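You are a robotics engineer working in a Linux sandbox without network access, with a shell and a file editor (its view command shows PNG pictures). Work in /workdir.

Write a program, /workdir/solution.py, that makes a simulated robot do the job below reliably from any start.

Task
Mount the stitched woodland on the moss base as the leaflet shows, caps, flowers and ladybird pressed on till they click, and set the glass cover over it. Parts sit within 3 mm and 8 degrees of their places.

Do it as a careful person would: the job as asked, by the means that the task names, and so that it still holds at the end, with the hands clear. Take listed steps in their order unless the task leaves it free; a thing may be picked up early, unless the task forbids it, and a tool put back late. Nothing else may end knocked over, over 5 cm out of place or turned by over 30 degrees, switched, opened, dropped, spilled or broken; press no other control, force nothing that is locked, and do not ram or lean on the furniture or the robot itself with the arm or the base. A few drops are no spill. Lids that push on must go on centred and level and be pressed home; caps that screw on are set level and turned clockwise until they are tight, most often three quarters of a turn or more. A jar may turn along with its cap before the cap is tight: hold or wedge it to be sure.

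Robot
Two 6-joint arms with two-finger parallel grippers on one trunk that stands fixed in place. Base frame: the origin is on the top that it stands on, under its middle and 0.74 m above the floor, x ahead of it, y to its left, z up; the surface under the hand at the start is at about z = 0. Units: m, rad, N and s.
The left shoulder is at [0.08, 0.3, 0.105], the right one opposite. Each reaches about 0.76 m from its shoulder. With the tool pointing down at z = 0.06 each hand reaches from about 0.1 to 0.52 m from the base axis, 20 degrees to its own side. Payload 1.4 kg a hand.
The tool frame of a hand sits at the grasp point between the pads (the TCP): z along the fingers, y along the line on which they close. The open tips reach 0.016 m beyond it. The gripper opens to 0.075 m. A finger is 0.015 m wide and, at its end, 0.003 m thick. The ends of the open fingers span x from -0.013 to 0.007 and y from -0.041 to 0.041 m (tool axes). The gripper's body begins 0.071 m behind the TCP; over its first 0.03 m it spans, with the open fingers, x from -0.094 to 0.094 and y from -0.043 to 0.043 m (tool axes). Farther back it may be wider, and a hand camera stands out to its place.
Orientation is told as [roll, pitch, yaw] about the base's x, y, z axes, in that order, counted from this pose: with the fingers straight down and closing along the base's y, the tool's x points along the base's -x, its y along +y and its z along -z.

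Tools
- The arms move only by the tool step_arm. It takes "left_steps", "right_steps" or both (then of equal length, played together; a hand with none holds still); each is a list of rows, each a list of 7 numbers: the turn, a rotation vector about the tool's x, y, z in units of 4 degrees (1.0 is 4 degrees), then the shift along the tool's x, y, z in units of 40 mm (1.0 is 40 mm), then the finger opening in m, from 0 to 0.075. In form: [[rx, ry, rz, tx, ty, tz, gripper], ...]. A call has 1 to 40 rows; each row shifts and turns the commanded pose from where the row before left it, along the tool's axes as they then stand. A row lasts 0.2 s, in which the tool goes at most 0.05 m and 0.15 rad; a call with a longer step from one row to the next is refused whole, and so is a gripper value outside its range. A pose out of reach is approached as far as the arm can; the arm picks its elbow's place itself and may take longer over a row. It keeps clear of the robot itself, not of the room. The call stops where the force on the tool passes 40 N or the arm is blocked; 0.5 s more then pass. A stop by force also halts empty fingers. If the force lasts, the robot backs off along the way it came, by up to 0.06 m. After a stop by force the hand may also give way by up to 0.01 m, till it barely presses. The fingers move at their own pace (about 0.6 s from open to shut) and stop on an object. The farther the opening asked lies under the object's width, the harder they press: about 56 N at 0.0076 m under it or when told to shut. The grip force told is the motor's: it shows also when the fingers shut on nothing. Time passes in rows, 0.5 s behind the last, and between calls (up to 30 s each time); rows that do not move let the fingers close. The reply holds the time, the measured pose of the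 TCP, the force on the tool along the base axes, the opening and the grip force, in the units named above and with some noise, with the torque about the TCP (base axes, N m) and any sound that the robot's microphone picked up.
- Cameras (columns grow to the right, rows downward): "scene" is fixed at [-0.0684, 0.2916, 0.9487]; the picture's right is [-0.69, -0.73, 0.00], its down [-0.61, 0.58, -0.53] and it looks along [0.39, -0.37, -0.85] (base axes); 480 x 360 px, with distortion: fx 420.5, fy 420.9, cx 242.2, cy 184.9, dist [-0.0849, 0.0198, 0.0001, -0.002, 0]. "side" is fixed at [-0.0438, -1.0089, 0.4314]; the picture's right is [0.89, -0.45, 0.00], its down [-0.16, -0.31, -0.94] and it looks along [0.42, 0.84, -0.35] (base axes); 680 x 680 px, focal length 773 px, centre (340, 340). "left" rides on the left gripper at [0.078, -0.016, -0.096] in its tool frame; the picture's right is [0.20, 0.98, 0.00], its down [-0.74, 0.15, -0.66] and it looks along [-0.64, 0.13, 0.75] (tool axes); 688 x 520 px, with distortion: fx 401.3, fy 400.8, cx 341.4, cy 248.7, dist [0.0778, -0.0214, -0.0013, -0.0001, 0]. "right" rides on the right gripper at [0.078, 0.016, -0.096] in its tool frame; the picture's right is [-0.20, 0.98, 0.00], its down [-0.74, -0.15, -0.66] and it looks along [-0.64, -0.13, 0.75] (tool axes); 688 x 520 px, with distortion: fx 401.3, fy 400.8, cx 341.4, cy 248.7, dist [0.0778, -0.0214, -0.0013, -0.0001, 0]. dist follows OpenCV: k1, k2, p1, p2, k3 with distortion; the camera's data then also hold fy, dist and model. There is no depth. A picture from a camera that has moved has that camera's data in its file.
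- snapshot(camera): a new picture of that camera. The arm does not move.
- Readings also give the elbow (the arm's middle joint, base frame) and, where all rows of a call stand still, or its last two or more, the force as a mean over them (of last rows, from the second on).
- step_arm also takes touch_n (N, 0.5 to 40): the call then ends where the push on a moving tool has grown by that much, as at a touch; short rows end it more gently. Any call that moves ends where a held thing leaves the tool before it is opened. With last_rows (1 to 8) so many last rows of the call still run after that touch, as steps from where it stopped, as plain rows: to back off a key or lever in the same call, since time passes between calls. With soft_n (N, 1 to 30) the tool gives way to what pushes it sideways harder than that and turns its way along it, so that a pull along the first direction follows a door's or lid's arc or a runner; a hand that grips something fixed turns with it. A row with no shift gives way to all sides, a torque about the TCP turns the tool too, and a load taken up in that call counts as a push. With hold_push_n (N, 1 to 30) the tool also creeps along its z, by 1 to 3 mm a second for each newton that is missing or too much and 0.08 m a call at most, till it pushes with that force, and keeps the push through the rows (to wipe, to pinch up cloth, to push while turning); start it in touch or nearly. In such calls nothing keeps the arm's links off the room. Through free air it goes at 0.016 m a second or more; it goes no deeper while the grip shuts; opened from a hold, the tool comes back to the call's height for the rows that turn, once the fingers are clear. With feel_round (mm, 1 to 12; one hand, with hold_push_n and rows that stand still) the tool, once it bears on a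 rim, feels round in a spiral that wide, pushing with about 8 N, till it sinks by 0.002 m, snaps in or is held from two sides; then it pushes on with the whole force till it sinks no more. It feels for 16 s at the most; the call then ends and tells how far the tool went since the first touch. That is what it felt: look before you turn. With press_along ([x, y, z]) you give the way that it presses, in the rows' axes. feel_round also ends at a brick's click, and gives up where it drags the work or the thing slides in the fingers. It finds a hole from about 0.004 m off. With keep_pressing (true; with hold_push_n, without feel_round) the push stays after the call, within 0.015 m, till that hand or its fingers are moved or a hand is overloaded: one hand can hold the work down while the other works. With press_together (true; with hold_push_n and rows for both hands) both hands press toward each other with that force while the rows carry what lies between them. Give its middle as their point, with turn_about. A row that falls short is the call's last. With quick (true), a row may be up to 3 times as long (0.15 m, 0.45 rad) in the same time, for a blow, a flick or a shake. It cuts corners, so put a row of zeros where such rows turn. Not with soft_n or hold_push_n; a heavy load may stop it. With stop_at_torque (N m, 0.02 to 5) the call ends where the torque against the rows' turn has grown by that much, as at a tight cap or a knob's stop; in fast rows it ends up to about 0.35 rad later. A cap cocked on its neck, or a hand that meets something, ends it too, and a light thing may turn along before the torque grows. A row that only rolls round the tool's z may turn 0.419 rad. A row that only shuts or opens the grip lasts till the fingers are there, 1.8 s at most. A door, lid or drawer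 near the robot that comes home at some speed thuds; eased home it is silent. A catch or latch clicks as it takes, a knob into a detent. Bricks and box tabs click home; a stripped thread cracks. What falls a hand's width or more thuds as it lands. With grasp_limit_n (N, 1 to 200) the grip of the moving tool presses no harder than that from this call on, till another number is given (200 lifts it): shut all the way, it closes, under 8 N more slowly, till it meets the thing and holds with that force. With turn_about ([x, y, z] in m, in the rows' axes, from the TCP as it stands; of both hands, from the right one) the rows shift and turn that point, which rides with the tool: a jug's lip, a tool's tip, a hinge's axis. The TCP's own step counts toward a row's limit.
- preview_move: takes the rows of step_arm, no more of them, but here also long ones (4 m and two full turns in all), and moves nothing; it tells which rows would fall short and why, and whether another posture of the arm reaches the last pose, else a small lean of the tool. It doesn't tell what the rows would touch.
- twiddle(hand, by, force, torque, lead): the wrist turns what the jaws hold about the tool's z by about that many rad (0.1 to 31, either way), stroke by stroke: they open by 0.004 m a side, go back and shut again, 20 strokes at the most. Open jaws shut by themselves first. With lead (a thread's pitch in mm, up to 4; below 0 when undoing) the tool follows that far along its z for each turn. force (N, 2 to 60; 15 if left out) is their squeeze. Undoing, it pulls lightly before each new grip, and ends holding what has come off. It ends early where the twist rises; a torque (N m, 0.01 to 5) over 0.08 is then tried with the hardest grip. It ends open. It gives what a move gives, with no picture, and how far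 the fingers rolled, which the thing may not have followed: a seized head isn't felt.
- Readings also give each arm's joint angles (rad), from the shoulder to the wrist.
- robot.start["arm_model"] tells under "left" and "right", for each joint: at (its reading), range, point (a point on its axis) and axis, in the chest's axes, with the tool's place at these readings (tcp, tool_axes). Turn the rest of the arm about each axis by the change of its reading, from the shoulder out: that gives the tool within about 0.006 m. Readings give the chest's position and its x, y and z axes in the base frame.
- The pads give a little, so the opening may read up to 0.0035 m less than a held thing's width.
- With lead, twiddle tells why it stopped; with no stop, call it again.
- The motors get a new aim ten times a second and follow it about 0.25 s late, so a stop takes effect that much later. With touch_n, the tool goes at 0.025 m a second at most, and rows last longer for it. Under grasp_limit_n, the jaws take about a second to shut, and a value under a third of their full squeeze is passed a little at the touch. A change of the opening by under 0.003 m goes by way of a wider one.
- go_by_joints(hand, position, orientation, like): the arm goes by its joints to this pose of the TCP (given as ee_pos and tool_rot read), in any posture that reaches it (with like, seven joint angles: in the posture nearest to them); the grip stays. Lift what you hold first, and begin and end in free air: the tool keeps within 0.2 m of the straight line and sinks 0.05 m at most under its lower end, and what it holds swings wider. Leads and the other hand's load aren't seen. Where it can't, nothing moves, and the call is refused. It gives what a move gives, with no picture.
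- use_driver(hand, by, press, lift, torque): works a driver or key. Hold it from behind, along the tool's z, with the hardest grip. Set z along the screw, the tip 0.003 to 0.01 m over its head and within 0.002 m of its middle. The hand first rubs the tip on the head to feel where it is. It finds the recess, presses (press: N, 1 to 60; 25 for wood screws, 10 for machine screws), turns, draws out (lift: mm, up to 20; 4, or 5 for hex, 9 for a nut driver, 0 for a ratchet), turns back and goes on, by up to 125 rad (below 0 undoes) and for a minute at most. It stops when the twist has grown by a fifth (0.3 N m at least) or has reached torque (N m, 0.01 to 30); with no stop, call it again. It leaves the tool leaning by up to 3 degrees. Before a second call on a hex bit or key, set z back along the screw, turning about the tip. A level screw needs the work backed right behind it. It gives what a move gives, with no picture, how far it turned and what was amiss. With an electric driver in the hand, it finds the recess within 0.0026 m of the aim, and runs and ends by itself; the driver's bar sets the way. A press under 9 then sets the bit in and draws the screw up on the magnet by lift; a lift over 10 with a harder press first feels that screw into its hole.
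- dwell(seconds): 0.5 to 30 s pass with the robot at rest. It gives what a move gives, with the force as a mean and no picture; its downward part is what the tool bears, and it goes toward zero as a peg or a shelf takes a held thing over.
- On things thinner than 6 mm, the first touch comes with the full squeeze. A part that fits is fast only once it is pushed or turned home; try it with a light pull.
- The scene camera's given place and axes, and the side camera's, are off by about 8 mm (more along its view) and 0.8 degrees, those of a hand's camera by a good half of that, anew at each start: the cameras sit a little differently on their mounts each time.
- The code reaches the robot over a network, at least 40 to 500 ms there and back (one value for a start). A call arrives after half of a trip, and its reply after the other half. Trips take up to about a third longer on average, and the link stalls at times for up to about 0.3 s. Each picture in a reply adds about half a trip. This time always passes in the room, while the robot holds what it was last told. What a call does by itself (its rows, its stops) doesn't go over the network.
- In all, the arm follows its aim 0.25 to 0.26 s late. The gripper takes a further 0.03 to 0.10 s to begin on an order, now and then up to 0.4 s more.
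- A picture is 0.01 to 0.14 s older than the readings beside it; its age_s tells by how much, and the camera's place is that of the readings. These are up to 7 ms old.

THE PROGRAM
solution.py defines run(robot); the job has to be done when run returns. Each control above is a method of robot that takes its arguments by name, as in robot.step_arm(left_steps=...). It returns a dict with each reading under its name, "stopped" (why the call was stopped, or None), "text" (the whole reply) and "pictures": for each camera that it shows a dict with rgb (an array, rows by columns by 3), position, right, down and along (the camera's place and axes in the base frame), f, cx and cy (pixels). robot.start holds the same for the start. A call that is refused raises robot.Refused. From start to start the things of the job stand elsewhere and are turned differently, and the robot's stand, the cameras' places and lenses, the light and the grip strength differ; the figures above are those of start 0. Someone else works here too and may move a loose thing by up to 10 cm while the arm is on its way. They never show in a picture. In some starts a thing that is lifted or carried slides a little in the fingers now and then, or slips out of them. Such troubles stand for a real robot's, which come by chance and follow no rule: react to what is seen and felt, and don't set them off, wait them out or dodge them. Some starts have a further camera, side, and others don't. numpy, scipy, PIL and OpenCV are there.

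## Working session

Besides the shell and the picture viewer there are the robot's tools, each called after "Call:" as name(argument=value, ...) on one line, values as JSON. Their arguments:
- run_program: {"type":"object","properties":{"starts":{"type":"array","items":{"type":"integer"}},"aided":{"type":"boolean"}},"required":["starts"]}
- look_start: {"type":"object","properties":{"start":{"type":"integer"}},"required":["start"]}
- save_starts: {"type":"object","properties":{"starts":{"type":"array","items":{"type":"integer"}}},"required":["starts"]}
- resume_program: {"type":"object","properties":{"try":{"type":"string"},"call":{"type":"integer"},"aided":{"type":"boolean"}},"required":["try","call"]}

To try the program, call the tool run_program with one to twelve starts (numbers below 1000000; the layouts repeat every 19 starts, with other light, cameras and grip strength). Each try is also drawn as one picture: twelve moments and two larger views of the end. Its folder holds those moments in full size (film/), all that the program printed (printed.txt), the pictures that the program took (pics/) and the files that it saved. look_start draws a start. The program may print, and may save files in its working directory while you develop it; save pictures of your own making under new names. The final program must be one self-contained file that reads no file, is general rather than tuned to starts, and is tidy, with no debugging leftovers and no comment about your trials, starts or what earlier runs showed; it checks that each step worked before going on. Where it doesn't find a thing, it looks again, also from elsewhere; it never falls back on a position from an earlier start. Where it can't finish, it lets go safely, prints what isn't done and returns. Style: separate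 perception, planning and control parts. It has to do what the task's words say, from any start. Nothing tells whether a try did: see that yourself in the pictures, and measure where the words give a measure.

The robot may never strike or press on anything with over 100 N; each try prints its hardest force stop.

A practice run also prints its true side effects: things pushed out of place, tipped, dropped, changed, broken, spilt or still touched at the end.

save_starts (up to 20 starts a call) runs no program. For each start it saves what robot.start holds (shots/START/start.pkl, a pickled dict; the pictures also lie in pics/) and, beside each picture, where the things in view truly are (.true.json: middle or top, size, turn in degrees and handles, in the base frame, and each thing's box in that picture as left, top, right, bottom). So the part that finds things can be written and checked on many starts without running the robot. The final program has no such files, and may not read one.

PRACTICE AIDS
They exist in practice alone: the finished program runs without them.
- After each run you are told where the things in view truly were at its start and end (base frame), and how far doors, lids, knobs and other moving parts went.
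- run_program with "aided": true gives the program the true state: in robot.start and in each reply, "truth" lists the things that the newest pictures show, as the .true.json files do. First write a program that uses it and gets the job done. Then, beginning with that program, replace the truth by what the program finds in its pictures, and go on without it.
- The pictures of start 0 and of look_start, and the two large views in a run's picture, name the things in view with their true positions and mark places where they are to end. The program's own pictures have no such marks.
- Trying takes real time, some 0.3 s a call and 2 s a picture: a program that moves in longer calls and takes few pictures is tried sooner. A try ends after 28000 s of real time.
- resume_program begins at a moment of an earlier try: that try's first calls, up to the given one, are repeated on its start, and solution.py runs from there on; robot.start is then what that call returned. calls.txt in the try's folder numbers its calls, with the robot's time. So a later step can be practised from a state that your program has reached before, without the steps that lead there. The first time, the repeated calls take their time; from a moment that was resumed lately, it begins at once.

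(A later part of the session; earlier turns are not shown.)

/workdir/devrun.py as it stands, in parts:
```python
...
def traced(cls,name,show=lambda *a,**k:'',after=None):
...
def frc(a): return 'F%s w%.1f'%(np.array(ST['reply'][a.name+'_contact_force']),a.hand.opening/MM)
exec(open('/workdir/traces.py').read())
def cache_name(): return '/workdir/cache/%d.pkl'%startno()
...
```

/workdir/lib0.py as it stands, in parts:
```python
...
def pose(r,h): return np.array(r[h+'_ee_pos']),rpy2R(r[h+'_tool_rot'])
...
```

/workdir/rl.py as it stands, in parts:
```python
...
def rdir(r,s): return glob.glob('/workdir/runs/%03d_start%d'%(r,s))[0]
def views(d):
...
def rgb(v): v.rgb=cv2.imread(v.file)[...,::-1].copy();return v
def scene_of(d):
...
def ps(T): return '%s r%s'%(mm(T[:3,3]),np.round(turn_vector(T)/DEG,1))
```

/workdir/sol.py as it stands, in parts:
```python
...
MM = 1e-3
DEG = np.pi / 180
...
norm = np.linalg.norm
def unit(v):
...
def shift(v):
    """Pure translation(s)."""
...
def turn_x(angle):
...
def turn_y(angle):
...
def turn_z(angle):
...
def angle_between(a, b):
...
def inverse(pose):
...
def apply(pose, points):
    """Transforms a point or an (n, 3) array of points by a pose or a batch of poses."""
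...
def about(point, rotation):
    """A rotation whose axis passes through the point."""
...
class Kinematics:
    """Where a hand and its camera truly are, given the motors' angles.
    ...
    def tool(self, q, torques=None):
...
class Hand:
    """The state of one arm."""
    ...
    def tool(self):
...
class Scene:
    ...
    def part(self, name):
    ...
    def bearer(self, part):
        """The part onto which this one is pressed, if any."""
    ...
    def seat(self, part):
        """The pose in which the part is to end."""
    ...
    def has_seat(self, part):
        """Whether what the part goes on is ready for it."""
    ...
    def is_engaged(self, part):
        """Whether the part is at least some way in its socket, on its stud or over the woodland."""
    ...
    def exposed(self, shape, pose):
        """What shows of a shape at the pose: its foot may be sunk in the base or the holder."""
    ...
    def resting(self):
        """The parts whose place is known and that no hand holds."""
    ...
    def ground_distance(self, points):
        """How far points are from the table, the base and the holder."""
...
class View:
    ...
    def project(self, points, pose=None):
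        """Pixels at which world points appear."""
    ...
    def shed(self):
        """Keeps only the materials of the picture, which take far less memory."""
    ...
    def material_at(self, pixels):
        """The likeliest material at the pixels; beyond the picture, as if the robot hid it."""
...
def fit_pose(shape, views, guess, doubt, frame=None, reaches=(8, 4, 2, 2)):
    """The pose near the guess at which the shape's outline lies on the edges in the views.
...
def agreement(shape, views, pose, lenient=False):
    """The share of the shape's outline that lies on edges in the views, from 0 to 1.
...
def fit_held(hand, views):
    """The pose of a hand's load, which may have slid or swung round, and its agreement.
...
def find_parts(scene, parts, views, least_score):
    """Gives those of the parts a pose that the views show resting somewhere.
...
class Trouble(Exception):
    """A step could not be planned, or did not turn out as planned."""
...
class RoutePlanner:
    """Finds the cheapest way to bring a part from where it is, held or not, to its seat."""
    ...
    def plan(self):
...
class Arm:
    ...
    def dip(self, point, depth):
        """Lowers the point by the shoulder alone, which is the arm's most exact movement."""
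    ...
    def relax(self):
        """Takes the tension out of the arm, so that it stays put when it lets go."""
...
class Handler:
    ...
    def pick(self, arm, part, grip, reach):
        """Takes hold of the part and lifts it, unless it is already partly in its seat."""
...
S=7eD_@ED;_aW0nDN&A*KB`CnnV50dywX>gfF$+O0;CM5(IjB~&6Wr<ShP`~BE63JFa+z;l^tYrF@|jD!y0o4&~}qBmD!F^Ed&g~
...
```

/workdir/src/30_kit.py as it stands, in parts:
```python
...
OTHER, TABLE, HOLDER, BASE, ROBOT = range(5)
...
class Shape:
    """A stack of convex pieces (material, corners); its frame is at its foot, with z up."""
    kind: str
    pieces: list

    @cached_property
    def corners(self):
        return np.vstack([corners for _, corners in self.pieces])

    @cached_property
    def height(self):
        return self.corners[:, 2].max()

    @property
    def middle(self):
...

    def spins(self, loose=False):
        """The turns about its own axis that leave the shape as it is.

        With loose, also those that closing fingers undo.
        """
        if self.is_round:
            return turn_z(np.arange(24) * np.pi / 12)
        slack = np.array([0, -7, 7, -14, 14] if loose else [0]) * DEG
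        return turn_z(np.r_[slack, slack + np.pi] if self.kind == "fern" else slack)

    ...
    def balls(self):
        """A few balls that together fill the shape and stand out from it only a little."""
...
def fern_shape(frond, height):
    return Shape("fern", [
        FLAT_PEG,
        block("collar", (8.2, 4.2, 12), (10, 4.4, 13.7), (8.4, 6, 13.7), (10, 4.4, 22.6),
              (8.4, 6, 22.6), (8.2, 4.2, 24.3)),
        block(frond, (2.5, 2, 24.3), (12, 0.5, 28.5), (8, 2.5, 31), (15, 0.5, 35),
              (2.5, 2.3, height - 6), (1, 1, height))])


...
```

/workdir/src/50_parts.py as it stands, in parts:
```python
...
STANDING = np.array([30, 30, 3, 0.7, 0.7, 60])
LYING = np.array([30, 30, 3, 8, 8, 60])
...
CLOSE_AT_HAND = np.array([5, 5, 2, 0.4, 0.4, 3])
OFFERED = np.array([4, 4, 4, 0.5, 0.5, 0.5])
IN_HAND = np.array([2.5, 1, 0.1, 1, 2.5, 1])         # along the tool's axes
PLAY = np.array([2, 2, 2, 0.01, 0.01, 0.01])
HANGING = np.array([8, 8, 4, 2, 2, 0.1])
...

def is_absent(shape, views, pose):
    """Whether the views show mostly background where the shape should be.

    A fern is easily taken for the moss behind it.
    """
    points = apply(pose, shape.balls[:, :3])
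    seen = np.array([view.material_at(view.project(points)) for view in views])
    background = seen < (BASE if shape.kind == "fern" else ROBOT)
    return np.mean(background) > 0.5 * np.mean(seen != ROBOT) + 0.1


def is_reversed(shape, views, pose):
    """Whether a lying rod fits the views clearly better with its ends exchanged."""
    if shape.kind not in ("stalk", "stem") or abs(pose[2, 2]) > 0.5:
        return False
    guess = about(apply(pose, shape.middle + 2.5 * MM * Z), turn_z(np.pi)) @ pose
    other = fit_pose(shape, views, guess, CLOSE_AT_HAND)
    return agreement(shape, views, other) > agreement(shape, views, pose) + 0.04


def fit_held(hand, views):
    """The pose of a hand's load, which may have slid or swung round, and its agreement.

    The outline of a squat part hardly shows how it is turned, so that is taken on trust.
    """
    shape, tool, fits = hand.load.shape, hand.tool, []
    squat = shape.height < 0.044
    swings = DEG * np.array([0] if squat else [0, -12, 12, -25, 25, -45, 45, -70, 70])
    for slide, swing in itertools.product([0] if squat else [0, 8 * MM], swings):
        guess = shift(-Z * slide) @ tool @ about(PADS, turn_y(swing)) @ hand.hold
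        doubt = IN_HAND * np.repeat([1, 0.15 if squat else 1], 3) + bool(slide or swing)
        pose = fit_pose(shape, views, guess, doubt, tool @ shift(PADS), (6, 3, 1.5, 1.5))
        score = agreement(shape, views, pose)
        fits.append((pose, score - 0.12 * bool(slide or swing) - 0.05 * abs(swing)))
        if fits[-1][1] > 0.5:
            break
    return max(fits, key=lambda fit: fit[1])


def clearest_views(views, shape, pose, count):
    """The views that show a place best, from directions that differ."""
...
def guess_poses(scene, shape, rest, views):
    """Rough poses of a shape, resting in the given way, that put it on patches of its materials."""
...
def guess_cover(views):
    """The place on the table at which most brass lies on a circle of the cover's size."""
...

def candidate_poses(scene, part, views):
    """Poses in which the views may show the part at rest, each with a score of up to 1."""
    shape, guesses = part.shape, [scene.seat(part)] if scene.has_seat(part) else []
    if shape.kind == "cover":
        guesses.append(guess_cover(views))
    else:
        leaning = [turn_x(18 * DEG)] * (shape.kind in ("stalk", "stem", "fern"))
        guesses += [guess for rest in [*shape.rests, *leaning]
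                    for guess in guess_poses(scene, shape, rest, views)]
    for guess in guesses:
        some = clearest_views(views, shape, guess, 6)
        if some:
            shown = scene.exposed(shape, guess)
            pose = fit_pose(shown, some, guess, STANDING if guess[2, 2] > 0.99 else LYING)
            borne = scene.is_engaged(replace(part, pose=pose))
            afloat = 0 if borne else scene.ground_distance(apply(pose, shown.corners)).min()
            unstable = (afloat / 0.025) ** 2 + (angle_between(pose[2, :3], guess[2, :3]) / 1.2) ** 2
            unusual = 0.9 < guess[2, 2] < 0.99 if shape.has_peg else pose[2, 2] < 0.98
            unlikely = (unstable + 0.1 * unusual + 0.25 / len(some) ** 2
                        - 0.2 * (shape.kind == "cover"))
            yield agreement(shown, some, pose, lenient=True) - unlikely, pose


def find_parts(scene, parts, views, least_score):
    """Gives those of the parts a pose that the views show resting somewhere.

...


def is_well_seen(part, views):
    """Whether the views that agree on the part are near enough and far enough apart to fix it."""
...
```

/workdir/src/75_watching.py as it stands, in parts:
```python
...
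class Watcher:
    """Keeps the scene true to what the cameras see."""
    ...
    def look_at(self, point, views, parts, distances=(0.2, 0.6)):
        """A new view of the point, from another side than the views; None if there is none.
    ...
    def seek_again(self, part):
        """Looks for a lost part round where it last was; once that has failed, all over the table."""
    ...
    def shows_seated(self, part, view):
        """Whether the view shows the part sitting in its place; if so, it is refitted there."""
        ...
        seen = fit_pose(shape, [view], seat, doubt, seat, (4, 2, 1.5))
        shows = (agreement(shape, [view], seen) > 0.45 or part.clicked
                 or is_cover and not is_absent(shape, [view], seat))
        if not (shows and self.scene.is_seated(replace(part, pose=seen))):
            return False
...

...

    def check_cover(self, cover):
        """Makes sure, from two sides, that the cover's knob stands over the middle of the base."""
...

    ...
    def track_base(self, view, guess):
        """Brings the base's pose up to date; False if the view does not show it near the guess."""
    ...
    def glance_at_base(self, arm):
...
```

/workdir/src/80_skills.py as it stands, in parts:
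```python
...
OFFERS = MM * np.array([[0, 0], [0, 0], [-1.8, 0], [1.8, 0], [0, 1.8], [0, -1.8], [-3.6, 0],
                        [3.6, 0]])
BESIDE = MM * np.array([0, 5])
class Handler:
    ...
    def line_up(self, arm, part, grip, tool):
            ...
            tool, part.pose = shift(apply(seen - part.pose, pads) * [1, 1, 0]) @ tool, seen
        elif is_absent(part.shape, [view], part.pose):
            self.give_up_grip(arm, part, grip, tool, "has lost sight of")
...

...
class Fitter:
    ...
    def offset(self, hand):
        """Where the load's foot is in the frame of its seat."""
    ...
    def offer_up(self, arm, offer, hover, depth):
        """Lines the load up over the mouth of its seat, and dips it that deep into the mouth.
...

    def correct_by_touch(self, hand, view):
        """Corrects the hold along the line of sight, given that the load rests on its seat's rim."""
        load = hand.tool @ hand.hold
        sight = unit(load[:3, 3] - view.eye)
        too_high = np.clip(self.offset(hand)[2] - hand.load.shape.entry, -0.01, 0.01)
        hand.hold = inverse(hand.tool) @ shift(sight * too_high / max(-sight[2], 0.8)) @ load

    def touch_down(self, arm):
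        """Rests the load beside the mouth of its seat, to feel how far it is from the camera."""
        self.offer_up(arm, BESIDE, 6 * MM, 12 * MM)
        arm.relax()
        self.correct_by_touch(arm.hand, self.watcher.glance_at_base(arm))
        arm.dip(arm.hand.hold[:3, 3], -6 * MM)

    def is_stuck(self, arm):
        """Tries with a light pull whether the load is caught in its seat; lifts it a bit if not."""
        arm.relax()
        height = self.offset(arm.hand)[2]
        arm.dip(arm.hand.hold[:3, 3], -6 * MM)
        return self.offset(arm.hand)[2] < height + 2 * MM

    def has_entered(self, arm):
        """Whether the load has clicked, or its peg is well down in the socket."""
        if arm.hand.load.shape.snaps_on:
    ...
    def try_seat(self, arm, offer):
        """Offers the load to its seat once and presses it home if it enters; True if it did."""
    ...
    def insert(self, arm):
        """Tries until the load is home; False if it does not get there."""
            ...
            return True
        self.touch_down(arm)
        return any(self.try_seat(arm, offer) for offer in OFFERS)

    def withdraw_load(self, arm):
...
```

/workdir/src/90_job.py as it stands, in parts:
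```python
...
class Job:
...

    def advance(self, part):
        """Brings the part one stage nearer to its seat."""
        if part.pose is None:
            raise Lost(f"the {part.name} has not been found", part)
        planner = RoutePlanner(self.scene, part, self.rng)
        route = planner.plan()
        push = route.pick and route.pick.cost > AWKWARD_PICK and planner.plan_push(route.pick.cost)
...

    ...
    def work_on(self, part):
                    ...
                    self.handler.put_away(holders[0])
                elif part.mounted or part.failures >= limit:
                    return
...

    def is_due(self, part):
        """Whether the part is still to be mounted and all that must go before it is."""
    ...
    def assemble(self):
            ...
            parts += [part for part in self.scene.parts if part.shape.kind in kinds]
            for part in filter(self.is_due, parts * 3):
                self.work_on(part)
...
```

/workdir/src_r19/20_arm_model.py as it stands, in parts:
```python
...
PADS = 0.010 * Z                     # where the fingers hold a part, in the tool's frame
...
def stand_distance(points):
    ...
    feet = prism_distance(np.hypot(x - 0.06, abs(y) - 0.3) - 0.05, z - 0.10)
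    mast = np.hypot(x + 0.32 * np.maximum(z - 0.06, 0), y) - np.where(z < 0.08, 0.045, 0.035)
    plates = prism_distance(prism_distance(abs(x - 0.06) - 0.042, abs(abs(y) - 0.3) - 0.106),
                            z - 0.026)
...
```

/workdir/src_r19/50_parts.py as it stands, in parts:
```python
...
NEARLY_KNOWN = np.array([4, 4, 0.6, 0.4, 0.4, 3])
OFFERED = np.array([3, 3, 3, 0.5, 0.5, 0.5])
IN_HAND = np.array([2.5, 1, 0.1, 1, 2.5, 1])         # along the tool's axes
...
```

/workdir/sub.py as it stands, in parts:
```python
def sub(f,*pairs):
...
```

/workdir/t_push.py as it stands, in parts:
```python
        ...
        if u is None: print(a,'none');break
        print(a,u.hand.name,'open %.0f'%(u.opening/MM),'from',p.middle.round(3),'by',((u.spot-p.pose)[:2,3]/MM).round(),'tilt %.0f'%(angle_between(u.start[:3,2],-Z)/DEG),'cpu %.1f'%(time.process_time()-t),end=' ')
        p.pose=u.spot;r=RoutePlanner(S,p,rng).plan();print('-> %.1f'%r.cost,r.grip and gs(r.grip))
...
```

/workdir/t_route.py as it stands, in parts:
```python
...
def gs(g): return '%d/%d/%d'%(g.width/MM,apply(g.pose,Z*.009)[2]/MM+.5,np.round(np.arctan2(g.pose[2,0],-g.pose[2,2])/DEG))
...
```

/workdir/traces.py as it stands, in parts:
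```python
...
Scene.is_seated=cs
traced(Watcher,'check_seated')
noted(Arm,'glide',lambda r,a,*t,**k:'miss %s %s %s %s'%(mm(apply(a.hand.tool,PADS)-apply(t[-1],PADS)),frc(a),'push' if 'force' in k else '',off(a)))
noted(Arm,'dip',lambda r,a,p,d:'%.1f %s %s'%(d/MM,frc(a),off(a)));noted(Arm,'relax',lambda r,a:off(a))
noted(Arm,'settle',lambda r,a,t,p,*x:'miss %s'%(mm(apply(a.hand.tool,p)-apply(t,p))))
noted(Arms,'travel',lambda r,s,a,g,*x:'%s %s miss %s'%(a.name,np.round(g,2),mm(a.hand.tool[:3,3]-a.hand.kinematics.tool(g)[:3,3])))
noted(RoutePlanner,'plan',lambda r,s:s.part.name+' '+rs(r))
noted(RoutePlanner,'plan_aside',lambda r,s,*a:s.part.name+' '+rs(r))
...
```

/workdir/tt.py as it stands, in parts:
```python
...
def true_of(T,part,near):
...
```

```bash
cd /workdir && cat rl.py tt.py | head -60; cat > t_fh.py <<'E'
"""dataset of held views with true tilt"""
from rl import *
from tt import true_of
import collections
def load():
  if not os.path.exists('tmp/fh_views.pkl'):
    R=[]
    for d in sorted(glob.glob('runs/022_start*')+glob.glob('runs/021_start*')+glob.glob('runs/019_start*')):
        if not os.path.exists(d+'/views.pkl'): continue
        L=views(d);want=0
        for l in open(d+'/trace.txt').read().splitlines():
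            if m:=re.search(r'look \w+ #(\d+)',l): k=int(m.group(1))
            if m:=re.search(r"> mount \('(\w+)', '(.*)'\)",l): want=1;h,n=m.groups()
            if want and (m:=re.search(r'measure_load.*off \[(.*?)\] T \[(.*?)\] tilt (\d+)',l)):
                want=0;st=L[k]['state'];H=st['hands'][h];v=rgb(L[k]['v']).shed();nb=L[min(k+1,len(L)-1)]['state']
                R.append(dict(name=n,hand=h,H=H,v=v,T=np.array(m.group(2).split(),float),off=np.array(m.group(1).split(),float),tilt=int(m.group(3)),id='%s:%d'%(d[6:8]+'/'+d.split('start')[1],k)))
    pickle.dump(R,open('tmp/fh_views.pkl','wb'))
  return pickle.load(open('tmp/fh_views.pkl','rb'))
def hand_of(r,S=Scene()):
    H=r['H'];return Hand(r['hand'],Kinematics(SIDES[r['hand']],H['errors']),r['v'].q,H['opening'],S.part(r['name']),H['hold'],H['grip'])
if __name__=='__main__':
    R=load();D=collections.defaultdict(list)
    for r in R:
        h=hand_of(r);t=time.process_time();pose,sc=fit_held(h,[r['v']]);D[h.load.shape.kind].append((r['tilt'],angle_between(pose[:3,2],Z)/DEG,angle_between((h.tool@h.hold)[:3,2],Z)/DEG,sc,r['id'],time.process_time()-t))
    for k,v in D.items():
        print(k,len(v),'agr q10/50 %.2f %.2f'%tuple(np.quantile([x[3] for x in v],[.1,.5])),'cpu %.2f'%np.mean([x[5] for x in v]),['T%d fit%.0f was%.0f %.2f %s'%x[:5] for x in v if max(x[:2])>5.5])
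E
timeout 550 python3 t_fh.py
```

```text
"""loading traced runs"""
from dev0 import *
import glob
def rdir(r,s): return glob.glob('/workdir/runs/%03d_start%d'%(r,s))[0]
def views(d):
    L=[];f=open(d+'/views.pkl','rb')
    while True:
        try: L.append(pickle.load(f))
        except Exception: break
    for k,l in enumerate(L): l['v'].file=d+'/v/%03d.png'%k
    return L
def rgb(v): v.rgb=cv2.imread(v.file)[...,::-1].copy();return v
def scene_of(d):
    S=Scene();S.base,S.holder=d['base'],d['holder']
    if 'clutter' in d: S.clutter=d['clutter'].astype('f4')
    for p in S.parts: p.pose=d['poses'][p.name];p.mounted=p.name in d['mounted']
    for n,h in S.hands.items():
        e=d['hands'][n];h.kinematics=Kinematics(h.side,e['errors']);h.balance,h.q,h.opening,h.hold,h.grip=e['balance'],e['q'],e['opening'],e['hold'],e.get('grip');h.load=e['load'] and S.part(e['load'])
    return S
def mm(v): return np.round(np.asarray(v)/MM,1)
def ps(T): return '%s r%s'%(mm(T[:3,3]),np.round(turn_vector(T)/DEG,1))
"""trace lines between two views, with the truth of the load relative to its seat"""
from rl import *
def true_of(T,part,near):
    c=[t for t in T or [] if abs(t['size'][2]-part.shape.height)<.0009 and norm(np.array(t['centre'])-near)<.05]
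    return min(c,key=lambda t:norm(np.array(t['centre'])-near)) if c else None
def true_base(T):
    for b in T or []:
        if b['name']=='moss base': return shift([*b['centre'][:2],.034])@turn_z((b['yaw']-.4)*DEG)
if __name__=='__main__':
  r,s,a,b=map(int,sys.argv[1:5]);d=rdir(r,s);L=views(d);on=False;K={p.name:p for p in make_kit()};t=None
  for line in open(d+'/trace.txt'):
    m=re.search(r'look \w+ #(\d+)',line)
    if m:
        k=int(m.group(1));on=a<=k<b;l=L[k];st=l['state'];ld=st['hands'][l['v'].hand]['load']
        if on and ld:
            p=K[ld];t=true_of(l['truth'],p,l['v'].eye+.14*l['v'].rays([[340,150]])[0]);B=true_base(l['truth'])
        continue
    if on and 'anchored' not in line and 'travel' not in line:
        x=''
        if 'measure offset' in line and t and B is not None:
            S=scene_of(st);x=' TRUE mid %s tilt %d'%(mm(apply(inverse(S.seat(S.part(p.name)))@S.base@inverse(B),np.array(t['centre']))-p.shape.middle).round(),t['tilt'])
        print(line[:5]+line[18:150].strip()+x)
acorn 50 agr q10/50 0.55 0.71 cpu 0.01 ['T6 fit0 was0 0.42 19/30:48', 'T6 fit0 was0 0.64 19/37:48']
snail 28 agr q10/50 0.67 0.77 cpu 0.01 ['T9 fit0 was0 0.52 22/41:66', 'T15 fit1 was1 0.45 22/48:56']
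stalk 75 agr q10/50 0.72 0.83 cpu 0.02 ['T3 fit44 was1 0.25 19/30:86', 'T177 fit1 was1 0.46 19/35:107']
fern 48 agr q10/50 0.51 0.73 cpu 0.03 ['T8 fit5 was0 0.71 19/34:95', 'T6 fit3 was0 0.71 19/35:160', 'T8 fit1 was1 0.77 22/46:109', 'T7 fit3 was0 0.51 22/52:115']
stem 49 agr q10/50 0.70 0.85 cpu 0.02 []
cap 67 agr q10/50 0.65 0.76 cpu 0.01 []
flower 36 agr q10/50 0.43 0.67 cpu 0.01 ['T29 fit0 was0 0.53 22/52:153', 'T30 fit0 was0 0.21 22/52:161']
```

```bash
cd /workdir && cat > t_fh2.py <<'E'
from t_fh import *
R=load();D=collections.defaultdict(list)
for r in R:
    h=hand_of(r);sh=h.load.shape;V=[r['v']];V[0].doubt=.1
    if sh.kind in('stalk','stem'): continue
    pose,sc=fit_held(h,V);F=[]
    for tx,ty in((0,0),(20,0),(-20,0),(0,20),(0,-20)):
        g=h.tool@about(PADS,turn_x(tx*DEG)@turn_y(ty*DEG))@h.hold
        p=fit_pose(sh,V,g,np.array([3,2,.5,8,8,1]),h.tool@shift(PADS),(6,3,1.5,1.5));F.append((agreement(sh,V,p),angle_between(p[:3,2],Z)/DEG,mm(p[:3,3]-pose[:3,3])))
    b=max(F,key=lambda f:f[0]);D[sh.kind].append((b[0]-sc,sc,r['tilt'],b[1],F[0][0]-sc,F[0][1],r['id']))
for k,v in D.items():
    print(k)
    for x in sorted(v)[::-1][:7]: print('   gain %.2f from %.2f T%d fit%.0f | %.2f fit%.0f %s'%x)
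    for x in sorted(v)[::-1][7:]:
        if x[2]>5: print('  *gain %.2f from %.2f T%d fit%.0f | %.2f fit%.0f %s'%x)
E
timeout 550 python3 t_fh2.py
```

```text
acorn
   gain 0.22 from 0.56 T4 fit5 | 0.19 fit5 22/42:53
   gain 0.21 from 0.55 T1 fit7 | 0.20 fit7 19/19:44
   gain 0.19 from 0.62 T1 fit6 | 0.12 fit5 19/26:43
   gain 0.18 from 0.55 T0 fit8 | 0.16 fit8 22/52:51
   gain 0.14 from 0.38 T1 fit5 | 0.04 fit18 22/50:43
   gain 0.13 from 0.58 T1 fit3 | 0.13 fit3 22/41:42
   gain 0.13 from 0.59 T5 fit8 | 0.13 fit8 22/41:50
  *gain 0.13 from 0.41 T6 fit16 | 0.11 fit16 19/30:48
  *gain 0.10 from 0.65 T6 fit5 | 0.06 fit7 19/37:48
snail
   gain 0.39 from 0.45 T15 fit16 | 0.39 fit16 22/48:56
   gain 0.11 from 0.52 T9 fit8 | 0.10 fit9 22/41:66
   gain 0.10 from 0.67 T1 fit6 | 0.10 fit6 21/40:60
   gain 0.09 from 0.71 T1 fit5 | 0.06 fit12 22/43:61
   gain 0.08 from 0.68 T1 fit9 | 0.05 fit16 19/21:55
   gain 0.08 from 0.67 T0 fit3 | 0.05 fit12 22/41:91
   gain 0.08 from 0.76 T2 fit7 | 0.06 fit5 19/35:64
fern
   gain 0.09 from 0.76 T8 fit9 | 0.04 fit8 22/46:109
   gain 0.08 from 0.45 T1 fit14 | 0.01 fit3 22/47:137
   gain 0.07 from 0.62 T3 fit5 | 0.07 fit5 19/19:114
   gain 0.04 from 0.62 T1 fit1 | 0.04 fit1 22/50:136
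   gain 0.04 from 0.64 T4 fit2 | -0.00 fit2 19/20:99
   gain 0.04 from 0.71 T4 fit8 | 0.04 fit8 19/30:285
   gain 0.04 from 0.76 T1 fit1 | 0.04 fit1 22/48:129
  *gain 0.04 from 0.73 T6 fit4 | 0.04 fit4 19/35:160
  *gain 0.02 from 0.51 T7 fit3 | 0.02 fit3 22/52:115
  *gain 0.00 from 0.71 T8 fit8 | 0.00 fit8 19/34:95
cap
   gain 0.16 from 0.59 T2 fit1 | 0.16 fit1 22/48:194
   gain 0.14 from 0.66 T2 fit9 | 0.14 fit9 22/49:169
   gain 0.14 from 0.69 T1 fit3 | 0.14 fit3 22/54:206
   gain 0.13 from 0.68 T1 fit1 | 0.13 fit1 21/40:177
   gain 0.13 from 0.72 T1 fit4 | 0.12 fit4 21/45:199
   gain 0.12 from 0.68 T1 fit1 | 0.12 fit1 22/52:226
   gain 0.12 from 0.59 T2 fit14 | 0.12 fit14 22/54:188
flower
   gain 0.33 from 0.24 T30 fit31 | 0.30 fit30 22/52:161
   gain 0.29 from 0.53 T29 fit26 | 0.29 fit26 22/52:153
   gain 0.18 from 0.34 T1 fit7 | 0.18 fit8 22/52:357
   gain 0.18 from 0.45 T1 fit11 | 0.07 fit6 21/45:181
   gain 0.17 from 0.44 T1 fit10 | 0.17 fit10 22/52:307
   gain 0.15 from 0.52 T1 fit5 | 0.15 fit9 22/47:177
   gain 0.13 from 0.67 T2 fit9 | 0.13 fit9 22/50:170
```

```bash
cd /workdir && cp -r src src_r22 && cat sub.py && cat t_sv.py t_find.py | head -60
```

```text
def sub(f,*pairs):
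    f=f if '/' in f else '/workdir/src/'+f;s=open(f).read()
    for p in pairs:
        assert p[0] in s,(f,p[0])
        if len(p)==2: s=s.replace(*p)
        else: a=s.index(p[0]);b=s.index(p[1],a) if p[1] else len(s);s=s[:a]+p[2]+s[b:]
    open(f,'w').write(s)
"""t_sv.py run starts: true vs false candidate scores in survey"""
from rl import *
import sol
for s in sys.argv[2:]:
    d=rdir(int(sys.argv[1]),int(s));L=views(d);S=scene_of(pickle.load(open(d+'/cache.pkl','rb')))
    V=[]
    for l in L:
        if not l['tag'].startswith('/survey'): break
        v=rgb(l['v']);h=S.hands[v.hand];v.balance=h.balance;v.pose=h.kinematics.tool(v.q)@h.kinematics.mount;V.append(v.shed())
    T={p:p.pose for p in S.parts}
    for p in S.parts: p.pose=None
    for sol.LEN in (False,True):
        t=time.process_time();out=[];tr=[];fa=[]
        for p in S.parts:
            C=list(candidate_poses(S,p,V));same=[q for q in S.parts if q.name.split()[-1]=='acorn'==p.shape.kind or q is p]
            ok=[min(norm(apply(c-T[q],p.shape.middle)) for q in same)<.006 and c[2,2]>.9 for _,c in C]
            a=max([x for (x,_),o in zip(C,ok) if o]+[0]);b=max([x for (x,_),o in zip(C,ok) if not o]+[0]);tr.append(a);fa.append(b)
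            if a-b<.12 or a<.6: out.append('%s %.2f/%.2f'%(p.name,a,b))
        print(s,sol.LEN,'cpu %.0f true %.2f false %.2f'%(time.process_time()-t,np.median(tr),np.median(fa)),out)
from dev0 import *
import truth
CC=pickle.load(open('CC.pkl','rb'));OUT={}
for run,C in CC.items():
    n=int(run.split('start')[1])
    if sys.argv[1:] and str(n) not in sys.argv: continue
    b=C.truth;W=C.base@inverse(shift([*b['centre'][:2],.034])@turn_z((b['yaw']-.4)*DEG));T=truth.things(n)
    V=[v for v in C.views if v.opening<.004];t=[time.process_time()]
    for v in V: v.rgb=cv2.imread(v.file)[...,::-1].copy();v.size=np.array([688,520])
    bal={h:colour_balance([v.rgb for v in V if v.hand==h]) for h in SIDES}
    for v in V: v.balance=bal[v.hand];v.segments;v.rgb=None
    S=Scene();S.base=C.base;t+=[time.process_time()]
    for h in SIDES: S.hands[h].kinematics=C.arms[h]
    S.holder=find_holder(V);H=map_clutter(V);t+=[time.process_time()]
    find_parts(S,S.parts,V);t+=[time.process_time()]
    sy=[t for t in T if t['name']=='tall toadstool stalk'][0]['centre'][1];hh=inverse(W)@S.holder
    print(n,np.diff(t).round(),'holder',((hh[:2,3]-[.337,sy-.035])/MM).round(),(heading(hh)/DEG).round(1),end=' | ');E=[]
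    for p in S.parts:
        if p.pose is None: print(p.name,'MISSING',end='; ');continue
        e=min([(norm(apply(inverse(W),p.middle)-t['centre'])/MM) for t in T if abs(t['size'][2]-p.shape.height)<.0012]+[999])
        if e<15: E.append(e)
        if p.score<.8 or e>5 and p.name not in('ladybird','blue flower'): print(p.name,'%.2f %.0fmm'%(p.score,e),end='; ')
    print('med %.1f %.2f'%(np.median(E),np.median([p.score for p in S.parts if p.pose is not None])))
    pickle.dump(dict(base=S.base,holder=S.holder,H=H,arms=C.arms,poses={p.name:p.pose for p in S.parts},scores={p.name:getattr(p,'score',0) for p in S.parts}),open('tmp/scene%d.pkl'%n,'wb'))
```

```bash
cd /workdir && cat > tmp/e.py <<'E'
import sys;sys.path.insert(0,'/workdir')
from sub import sub
sub('20_arm_model.py',
("""    mast = np.hypot(x + 0.32 * np.maximum(z - 0.06, 0), y) - np.where(z < 0.08, 0.045, 0.035)
""","""    mast = (np.hypot(x + 0.32 * np.maximum(z - 0.06, 0), y)
            - np.interp(z, [0.079, 0.08, 0.3, 0.65], [0.045, 0.035, 0.035, 0.15]))
"""))
sub('30_kit.py',
("    @cached_property\n    def rests","    def spins",
'''    def grounded(self, turns):
        return shift(-Z * apply(turns, self.corners)[..., 2:].min(1)) @ turns

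    @cached_property
    def rests(self):
        """The ways in which the shape can rest on level ground, the upright one first."""
        tilts = {"fern": [0, 93], "snail": [0, 90, -90], "acorn": [0, 92], "stalk": [0, 93],
                 "stem": [0, 90], "cover": [0], "flower": [0, 66, 170]}.get(self.kind, [0, 90, 180])
        return self.grounded(turn_x(np.array(tilts) * DEG))

    @cached_property
    def leanings(self):
        """Further ways in which it can rest when something props it up."""
        tilts = [18, 42, 68, 115] if self.has_peg else [30, 120, 150]
        spins = {"fern": [0, 90], "snail": [0, 180]}.get(self.kind, [0])
        pairs = list(itertools.product(tilts, spins))
        if not self.is_round:
            pairs += [(92, spin) for spin in (-90, -45, 45, 90)]
        tilts, spins = np.transpose(pairs) * DEG
        return self.grounded(turn_x(tilts) @ turn_z(spins))

'''),
("(15, 0.5, 35)","(14.4, 0.5, 35)"))
sub('50_parts.py',
("OFFERED = np.array([4, 4, 4,","OFFERED = np.array([3, 3, 3,"),
("PLAY = np","TIPPED = np.array([3, 2, 0.5, 8, 8, 1])              # along the tool's axes\nPLAY = np"),
("def is_absent","def is_reversed",
'''def is_absent(shape, views, pose, near=None):
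    """Whether the views show mostly background where the shape, or its part near a point, should be.

    A fern is easily taken for the moss behind it.
    """
    points = apply(pose, shape.balls[:, :3])
    if near is not None:
        distances = norm(points - near, axis=1)
        points = points[distances < distances.min() + 0.018]
    seen = np.array([view.material_at(view.project(points)) for view in views])
    background = seen < (BASE if shape.kind == "fern" else ROBOT)
    return np.mean(background) > 0.5 * np.mean(seen != ROBOT) + 0.1


'''),
('''    The outline of a squat part hardly shows how it is turned, so that is taken on trust.
''','''    The outline of a squat part hardly shows how it is turned, so that takes strong evidence.
'''),
('''            break
    return max(fits''','''            break
    if squat:
        pose = fit_pose(shape, views, tool @ hand.hold, TIPPED, tool @ shift(PADS), (6, 3, 1.5, 1.5))
        fits.append((pose, agreement(shape, views, pose) - (0.23 if shape.is_round else 0.09)))
    return max(fits'''),
("def candidate_poses","def find_parts",
'''def rate_guess(scene, part, views, guess):
    """How surely, up to 1, the views show the part at rest near the guess; and its pose there."""
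    shape, views = part.shape, clearest_views(views, part.shape, guess, 6)
    if not views:
        return 0.0, guess
    shown = scene.exposed(shape, guess)
    pose = fit_pose(shown, views, guess, STANDING if guess[2, 2] > 0.99 else LYING)
    borne = scene.is_engaged(replace(part, pose=pose))
    afloat = 0 if borne else scene.ground_distance(apply(pose, shown.corners)).min()
    unstable = (afloat / 0.025) ** 2 + (angle_between(pose[2, :3], guess[2, :3]) / 1.2) ** 2
    unusual = 0.2 < abs(guess[2, 2]) < 0.99 if shape.has_peg else guess[2, 2] < 0.99
    unlikely = unstable + 0.1 * unusual + 0.25 / len(views) ** 2 - 0.2 * (shape.kind == "cover")
    return agreement(shown, views, pose, lenient=True) - unlikely, pose


def candidate_poses(scene, part, views):
    """Scores and poses in which the views may show the part at rest."""
    def rate(guesses):
        return [rate_guess(scene, part, views, guess) for guess in guesses]

    shape, found = part.shape, rate([scene.seat(part)] if scene.has_seat(part) else [])
    if shape.kind == "cover":
        return found + rate([guess_cover(views)])
    for rests in (shape.rests, shape.leanings):
        if not any(score > 0.7 for score, _ in found[scene.has_seat(part):]):
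            found += rate(guess for rest in rests for guess in guess_poses(scene, shape, rest, views))
    return found


'''))
sub('80_skills.py',
("elif is_absent(part.shape, [view], part.pose):","elif is_absent(part.shape, [view], part.pose, apply(tool, PADS)):"),
("    def correct_by_touch","    def is_stuck",
'''    def correct_by_touch(self, hand, view):
        """Corrects the hold along the line of sight, given that the load rests on its seat's rim.

        Returns by how much.
        """
        load = hand.tool @ hand.hold
        sight = unit(load[:3, 3] - view.eye)
        too_high = np.clip(self.offset(hand)[2] - hand.load.shape.entry, -0.01, 0.01)
        hand.hold = inverse(hand.tool) @ shift(sight * too_high / max(-sight[2], 0.8)) @ load
        return abs(too_high)

    def touch_down(self, arm):
        """Rests the load beside the mouth of its seat, to feel how far it is from the camera."""
        for _ in range(3):
            self.offer_up(arm, BESIDE, 6 * MM, 12 * MM)
            arm.relax()
            correction = self.correct_by_touch(arm.hand, self.watcher.glance_at_base(arm))
            arm.dip(arm.hand.hold[:3, 3], -6 * MM)
            if correction < 4.5 * MM:
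                return True
        return False

'''),
('''        self.touch_down(arm)
        return any(self.try_seat(arm, offer) for offer in OFFERS)
''','''        hold = arm.hand.hold
        if self.touch_down(arm):
            return any(self.try_seat(arm, offer) for offer in OFFERS)
        arm.hand.hold = hold
        return False
'''))
sub('75_watching.py',
('''        shows = (agreement(shape, [view], seen) > 0.45 or part.clicked
                 or is_cover and not is_absent(shape, [view], seat))
''','''        shows = (agreement(shape, [view], seen) > 0.45
                 or (part.clicked or is_cover) and not is_absent(shape, [view], seat))
'''),
("    def check_cover",'''    def inspect(self, parts):
        """Looks whether the mounted parts are all still there, and seeks those that are not."""
        views = []
        for _ in range(3):
            view = parts and self.look_at(np.mean([part.pose[:3, 3] for part in parts], 0), views,
                                          parts, (0.28, 0.6))
            if view and self.track_base(view, self.scene.base):
                views.append(view)
                parts = [part for part in parts if not self.shows_seated(replace(part), view)]
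        gone = [part for part in parts
                if views and is_absent(part.shape.without_foot, views, part.pose)]
        for part in gone:
            part.mounted = False
        for part in gone:
            self.seek_again(part)
        return all(part.mounted for part in gone)

    def check_cover'''))
sub('90_job.py',
('''    def advance(self, part):
''','''    def groundwork(self, part):
        """The mounted parts that are worth another look before this one is picked up."""
        if part.shape.kind == "cover":
            return [other for other in self.scene.parts if other is not part]
        return [self.scene.bearer(part)] if part.failures and self.scene.bearer(part) else []

    def advance(self, part):
'''),
('''        planner = RoutePlanner(self.scene, part, self.rng)
''','''        if part in self.scene.resting() and not self.watcher.inspect(self.groundwork(part)):
            raise Trouble(f"something has come off that must be there before the {part.name}")
        planner = RoutePlanner(self.scene, part, self.rng)
'''),
("elif part.mounted or part.failures >= limit:","elif not self.is_due(part) or part.failures >= limit:"),
("parts * 3)","parts * 4)"))
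sub('/workdir/traces.py',("traced(Watcher,'check_seated')","traced(Watcher,'check_seated')\n_ins=Watcher.inspect\ndef ins(s,p):\n    if not p: return True\n    tr('> inspect',len(p));r=_ins(s,p);tr('= inspect',r);return r\nWatcher.inspect=ins"))
E
python3 tmp/e.py && python3 build.py && time timeout 250 python3 t_sk.py 22 43 128 133 short_fern; time timeout 250 python3 t_sk.py 22 43 128 130 short_fern
```

```text
holder [336. 306.   0.] r[  0.  -0. 180.]
0.57 [369.2 -32.5  50.2] r[-67.7 -70.2 -69.1] False [0.71, 0.67, 0.5, 0.43, 0.27, 0.0] 2.1
0.57 [369.2 -32.5  50.2] r[-70.3  67.9  69.8] False [0.71, 0.67, 0.5, 0.43, 0.27, 0.0] 2.1
0.56 [369.1 -32.6  50.3] r[-70.2  68.7  69.2] False [0.71, 0.7, 0.47, 0.43, 0.27, 0.0] 1.8
0.56 [369.1 -32.6  50.3] r[-68.7 -70.1 -69.1] False [0.71, 0.7, 0.47, 0.43, 0.27, 0.0] 1.8
holder [336. 306.   0.] r[  0.  -0. 180.]
0.63 [369.4 -32.4  50.2] r[-70.6  67.2  69.7] False [0.71, 0.67, 0.5] 2.2
0.63 [369.4 -32.4  50.2] r[-67.1 -70.5 -69.4] False [0.71, 0.67, 0.5] 2.2
0.62 [369.2 -32.6  50.5] r[-70.3  67.4  69.3] False [0.72, 0.69, 0.48] 2.3
0.62 [369.2 -32.6  50.5] r[-67.5 -70.4 -69.7] False [0.72, 0.69, 0.48] 2.3
real	0m5.962s
user	0m5.589s
sys	0m0.311s

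real	0m4.657s
user	0m4.682s
sys	0m0.156s
```

```bash
cd /workdir && cat > tmp/e.py <<'E'
import sys;sys.path.insert(0,'/workdir')
from sub import sub
sub('50_parts.py',
("def rate_guess(scene, part, views, guess):","def rate_guess(scene, part, views, guess, is_propped=False):"),
("    unusual = 0.2 < abs(guess[2, 2]) < 0.99 if shape.has_peg else guess[2, 2] < 0.99\n","    unusual = is_propped or not shape.has_peg and pose[2, 2] < 0.98\n"),
("    def rate(guesses):","def find_parts",
'''    def resting(rests, is_propped):
        return [rate_guess(scene, part, views, guess, is_propped)
                for rest in rests for guess in guess_poses(scene, part.shape, rest, views)]

    found = [rate_guess(scene, part, views, scene.seat(part))] if scene.has_seat(part) else []
    if part.shape.kind == "cover":
        return found + [rate_guess(scene, part, views, guess_cover(views))]
    found += resting(part.shape.rests, False)
    if all(score < 0.7 for score, _ in found):
        found += resting(part.shape.leanings, True)
    return found


'''))
E
python3 tmp/e.py && python3 build.py && cat > t_sv2.py <<'E'
"""t_sv2.py run starts: survey again with the present code; differences from the run's poses"""
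from rl import *
import sol
for s in sys.argv[2:]:
    d=rdir(int(sys.argv[1]),int(s));L=views(d);S=scene_of(pickle.load(open(d+'/cache.pkl','rb')))
    V=[];tru={}
    for l in L:
        if not l['tag'].startswith('/survey'): break
        v=rgb(l['v']);h=S.hands[v.hand];v.balance=h.balance;v.pose=h.kinematics.tool(v.q)@h.kinematics.mount;V.append(v.shed())
        for t in l['truth'] or []: tru[(t['name'],round(t['centre'][0],2))]=t
    T={p:p.pose for p in S.parts};SC={}
    for p in S.parts: p.pose=None
    cp=candidate_poses
    def c2(S,p,V):
        r=cp(S,p,V);SC[p]=sorted([x for x,_ in r])[::-1];return r
    sol.candidate_poses=c2
    t=time.process_time();find_parts(S,S.parts,V,.52);out=[]
    for p in S.parts:
        if p.pose is None: out.append('%s NONE %.2f'%(p.name,SC[p][0]));continue
        e=min((norm(apply(p.pose-T[q],p.shape.middle))/MM,angle_between(p.pose[:3,2],T[q][:3,2])/DEG) for q in S.parts if T[q] is not None and (q is p or q.shape.kind=='acorn'==p.shape.kind))
        if e[0]>2.5 or e[1]>4: out.append('%s %.2f d%.0f %.0fdeg tilt %.0f'%(p.name,SC[p][0],*e,angle_between(p.pose[:3,2],Z)/DEG))
    print(s,'cpu %.0f'%(time.process_time()-t),out,'low:',' '.join('%s %.2f'%(p.name,SC[p][0]) for p in S.parts if SC[p][0]<.7),'odd:',{t['name']:t['tilt'] for t in tru.values() if 5<t.get('tilt',0)<85 or 96<t.get('tilt',0)<165},flush=True)
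E
(timeout 560 python3 t_sv2.py 22 52 41 42 43 44 46 > tmp/a.txt 2>&1 &) ; timeout 560 python3 t_sv2.py 22 47 48 49 50 51 54; sleep 10; cat tmp/a.txt
```

```text
47 cpu 24 [] low: snail 0.67 short stalk 0.65 odd: {}
48 cpu 28 [] low: snail 0.65 short stalk 0.70 medium stalk 0.63 odd: {}
49 cpu 22 [] low: snail 0.65 odd: {}
50 cpu 23 ['tall stalk 0.75 d7 1deg tilt 1', 'short fern 0.76 d4 4deg tilt 93', 'short stem 0.84 d3 1deg tilt 0'] low: short stalk 0.63 odd: {}
51 cpu 27 [] low: short stalk 0.63 medium stalk 0.66 odd: {}
54 cpu 32 [] low: snail 0.67 short stalk 0.65 tall fern 0.64 odd: {'stitched acorn': 98}
52 cpu 24 [] low: snail 0.60 odd: {'flower head': 27}
41 cpu 19 [] low:  odd: {}
42 cpu 29 [] low: snail 0.69 short stalk 0.63 odd: {'flower head': 15}
43 cpu 23 [] low: tall fern 0.53 blue flower 0.65 odd: {}
44 cpu 25 [] low: snail 0.70 odd: {}
46 cpu 24 ['short fern 0.78 d4 6deg tilt 93', 'blue flower 0.73 d1 24deg tilt 25'] low: short stalk 0.67 odd: {}
```

```bash
cd /workdir && cat > t_sv3.py <<'E'
"""upright vs leaning scores for squat parts in surveys"""
from rl import *
from tt import true_of
for a in sys.argv[1:]:
    r,s=map(int,a.split(':'));d=rdir(r,s);L=views(d);S=scene_of(pickle.load(open(d+'/cache.pkl','rb')))
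    V=[];tru=[]
    for l in L:
        if not l['tag'].startswith('/survey'): break
        v=rgb(l['v']);h=S.hands[v.hand];v.balance=h.balance;v.pose=h.kinematics.tool(v.q)@h.kinematics.mount;V.append(v.shed());tru+=l['truth'] or []
    if not V: continue
    T={p:p.pose for p in S.parts};out=[]
    for p in S.parts: p.pose=None
    for p in S.parts:
        if p.shape.snaps_on:
            b=[max([rate_guess(S,p,V,g,k) for rest in R for g in guess_poses(S,p.shape,rest,V)]+[(0,np.eye(4))],key=lambda c:c[0]) for k,R in enumerate((p.shape.rests,p.shape.leanings))]
            t=true_of(tru,p,T[p][:3,3]);tt=t['tilt'] if t else -1
            if b[1][0]>b[0][0]-.06 or tt>4: out.append('%s T%d: %.2f/%.0f %.2f/%.0f'%(p.name,tt,*[x for sc,P in b for x in(sc,angle_between(P[:3,2],Z)/DEG)]))
    print(a,out,flush=True)
E
(timeout 560 python3 t_sv3.py 22:52 22:41 22:42 22:43 22:44 22:46 19:19 19:20 19:21 19:22 19:24 > tmp/a.txt 2>&1 &) ; timeout 560 python3 t_sv3.py 22:47 22:48 22:49 22:50 22:51 22:54 19:26 19:30 19:31 19:34 19:35 19:36 19:37; sleep 10; cat tmp/a.txt
```

```text
22:47 []
22:48 []
22:49 []
22:50 []
22:51 []
22:54 []
19:26 []
19:30 []
19:31 []
19:34 []
19:35 []
19:36 []
19:37 []
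22:52 ['white flower T27: 0.74/0 0.77/21']
22:41 []
22:42 ['white flower T15: 0.84/0 0.72/15']
22:43 ['blue flower T-1: 0.65/174 0.59/154']
22:44 []
22:46 ['blue flower T-1: 0.66/0 0.73/25']
19:19 []
19:20 []
19:21 []
19:22 []
Traceback (most recent call last):
  File "/workdir/t_sv3.py", line 5, in <module>
    r,s=map(int,a.split(':'));d=rdir(r,s);L=views(d);S=scene_of(pickle.load(open(d+'/cache.pkl','rb')))
                                ~~~~^^^^^
  File "/workdir/rl.py", line 4, in rdir
    def rdir(r,s): return glob.glob('/workdir/runs/%03d_start%d'%(r,s))[0]
                          ~~~~~~~~~~~~~~~~~~~~~~~~~~~~~~~~~~~~~~~~~~~~~^^^
IndexError: list index out of range
```

```bash
cd /workdir && for a in "46 blue" "42 white"; do set -- $a; awk "/> pick .*$2 flower/{c++} c>=1" runs/022_start$1/trace.txt | grep "look\|confirm\|measure_load\|pick\|press" | head -9 | cut -c19-170; done; grep -i "flower" runs/022_start46/*.txt | grep -v trace | head -5 | cut -c1-400
```

```text
 > pick ('left', 'blue flower', '[193.6 227.9  -0.9] r[ 0.1 -0.2  5.2]')
  look left #167
  confirm blue flower 0.33 [ 0. -0.  0.] r[0. 0. 0.]
  X pick Lost the blue flower is not where it was
   look left #168
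   look left #169
   look left #170
   look right #171
   look left #172
 > pick ('left', 'white flower', '[101.7  42.2  -0.4] r[ 0.2 -0.2 -1.8]')
  look left #151
  confirm white flower 0.84 [1.3 4.9 1.2] r[-0.  -0.   1.1]
  look left #152
  look left #153
  measure_load 0.82/0.82 hold [1.  0.5 0.6] r[-0.  0.  0.]  T [124.2 -71.7 -49.9] tilt 0
   look left #154
   measure_load 0.80/0.80 hold [1.4 0.2 0.6] r[0.  0.1 0. ] off [-0.5  2.4 19.6] T [-1.4  1.8 19.5] tilt 1
   look left #155
runs/022_start46/printed.txt:Setback: the blue flower is not where it was.
runs/022_start46/printed.txt:Setback: the blue flower is not where it was.
```

```bash
cd /workdir && SEG=1 N=260 C=6 H=110 timeout 100 python3 mv.py 22 46:167 46:168 46:169 46:170 46:171 46:172; awk "/> pick .*blue flower/{c++} c>=1" runs/022_start46/trace.txt | grep "confirm\|measure_load\|pick\|press\|= \[" | head -14 | cut -c19-170
```

```text
 > pick ('left', 'blue flower', '[193.6 227.9  -0.9] r[ 0.1 -0.2  5.2]')
  confirm blue flower 0.33 [ 0. -0.  0.] r[0. 0. 0.]
  X pick Lost the blue flower is not where it was
   = [('blue flower', '[192.5 229.1  -1. ] r[ 0.1 -0.1 -6.4]')]
 plan blue flower cost 7.8 left 28/11/-20 pick spot 
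 > pick ('left', 'blue flower', '[192.5 229.1  -1. ] r[ 0.1 -0.1 -6.4]')
  confirm blue flower 0.32 [0. 0. 0.] r[0. 0. 0.]
  X pick Lost the blue flower is not where it was
   = [('blue flower', '[192.4 229.    0.4] r[  0.1  -0.1 -10.6]')]
 plan blue flower cost 8.4 left 28/11/0 pick spot 
 > pick ('left', 'blue flower', '[192.4 229.    0.4] r[  0.1  -0.1 -10.6]')
  confirm blue flower 0.45 [-2.2 -0.6  4.2] r[ 0.1 -0.1 -0. ]
  measure_load 0.36/0.36 hold [ 0.4 -0.1 -0.3] r[ 0. -0. -0.]  
   confirm blue flower 0.72 [-5.8 -7.1  0.1] r[-0.   0.   0.9]
```

View /workdir/v/a.png

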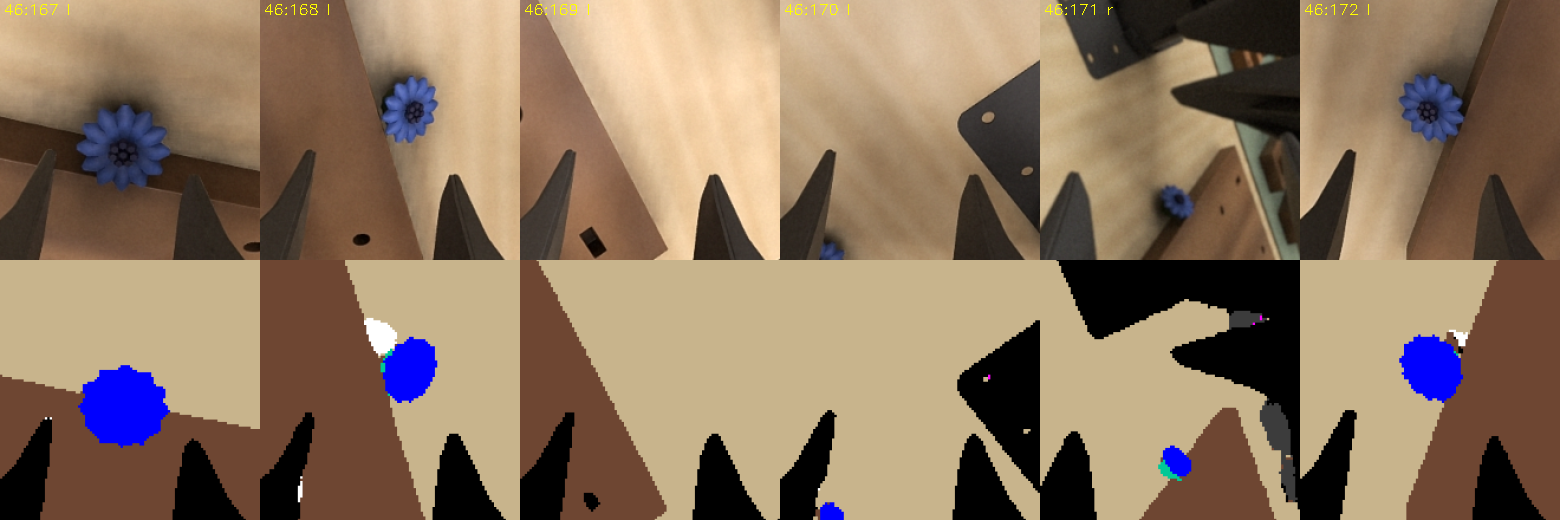

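```bash
cd /workdir && python3 - <<'E'
from sub import sub
sub('50_parts.py',("all(score < 0.7 for","all(score < 0.8 for"))
E
python3 build.py && cat > t_pl.py <<'E'
"""t_pl.py run start from to part state_view: find and plan"""
from rl import *
from t_route import gs
r,s,a,b=map(int,sys.argv[1:5]);d=rdir(r,s);L=views(d);C=pickle.load(open(d+'/cache.pkl','rb'));S=scene_of(L[int(sys.argv[6])]['state']);S.clutter=scene_of(C).clutter;S.sought=[]
p=S.part(sys.argv[5].replace('_',' '));V=[];p.pose=None
for l in L[a:b+1]:
    v=rgb(l['v']);h=S.hands[v.hand];v.balance=h.balance;v.pose=h.kinematics.tool(v.q)@h.kinematics.mount;V.append(v.shed())
t=time.process_time();find_parts(S,[p],V,.5);print(ps(p.pose),'tilt %.0f'%(angle_between(p.pose[:3,2],Z)/DEG),is_well_seen(p,V),'cpu %.1f'%(time.process_time()-t))
R=RoutePlanner(S,p,np.random.default_rng(0));r=R.plan();print(r.cost,r.hand and (r.hand.name,gs(r.grip),r.pick.cost,r.spot is not None,bool(r.takers),r.pick.tool[:3,2].round(2),r.pick.tool[:3,1].round(2)))
E
timeout 200 python3 t_pl.py 22 52 4 40 white_flower 150; timeout 200 python3 t_pl.py 22 46 168 172 blue_flower 167;  timeout 200 python3 t_pl.py 22 43 128 130 short_fern 130
```

```text
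[208.3 390.2   3. ] r[  19.6  -17.8 -124.8] tilt 21 True cpu 1.2
1.3101625940255825 ('left', '28/13/20', np.float64(0.6032076142120155), False, False, array([ 0.08,  0.11, -0.99]), array([0.57, 0.81, 0.13]))
[369.4 -32.4  50.2] r[-70.6  67.2  69.7] tilt 89 True cpu 2.1
7.321009910956219 ('right', '5/1/-125', np.float64(1.0991639834478788), False, True, array([ 0.  ,  0.58, -0.81]), array([-1.  , -0.03, -0.02]))Traceback (most recent call last):
  File "/workdir/t_pl.py", line 8, in <module>
    t=time.process_time();find_parts(S,[p],V,.5);print(ps(p.pose),'tilt %.0f'%(angle_between(p.pose[:3,2],Z)/DEG),is_well_seen(p,V),'cpu %.1f'%(time.process_time()-t))
                                                       ~~^^^^^^^^
  File "/workdir/rl.py", line 21, in ps
    def ps(T): return '%s r%s'%(mm(T[:3,3]),np.round(turn_vector(T)/DEG,1))
                                   ~^^^^^^
TypeError: 'NoneType' object is not subscriptable
```

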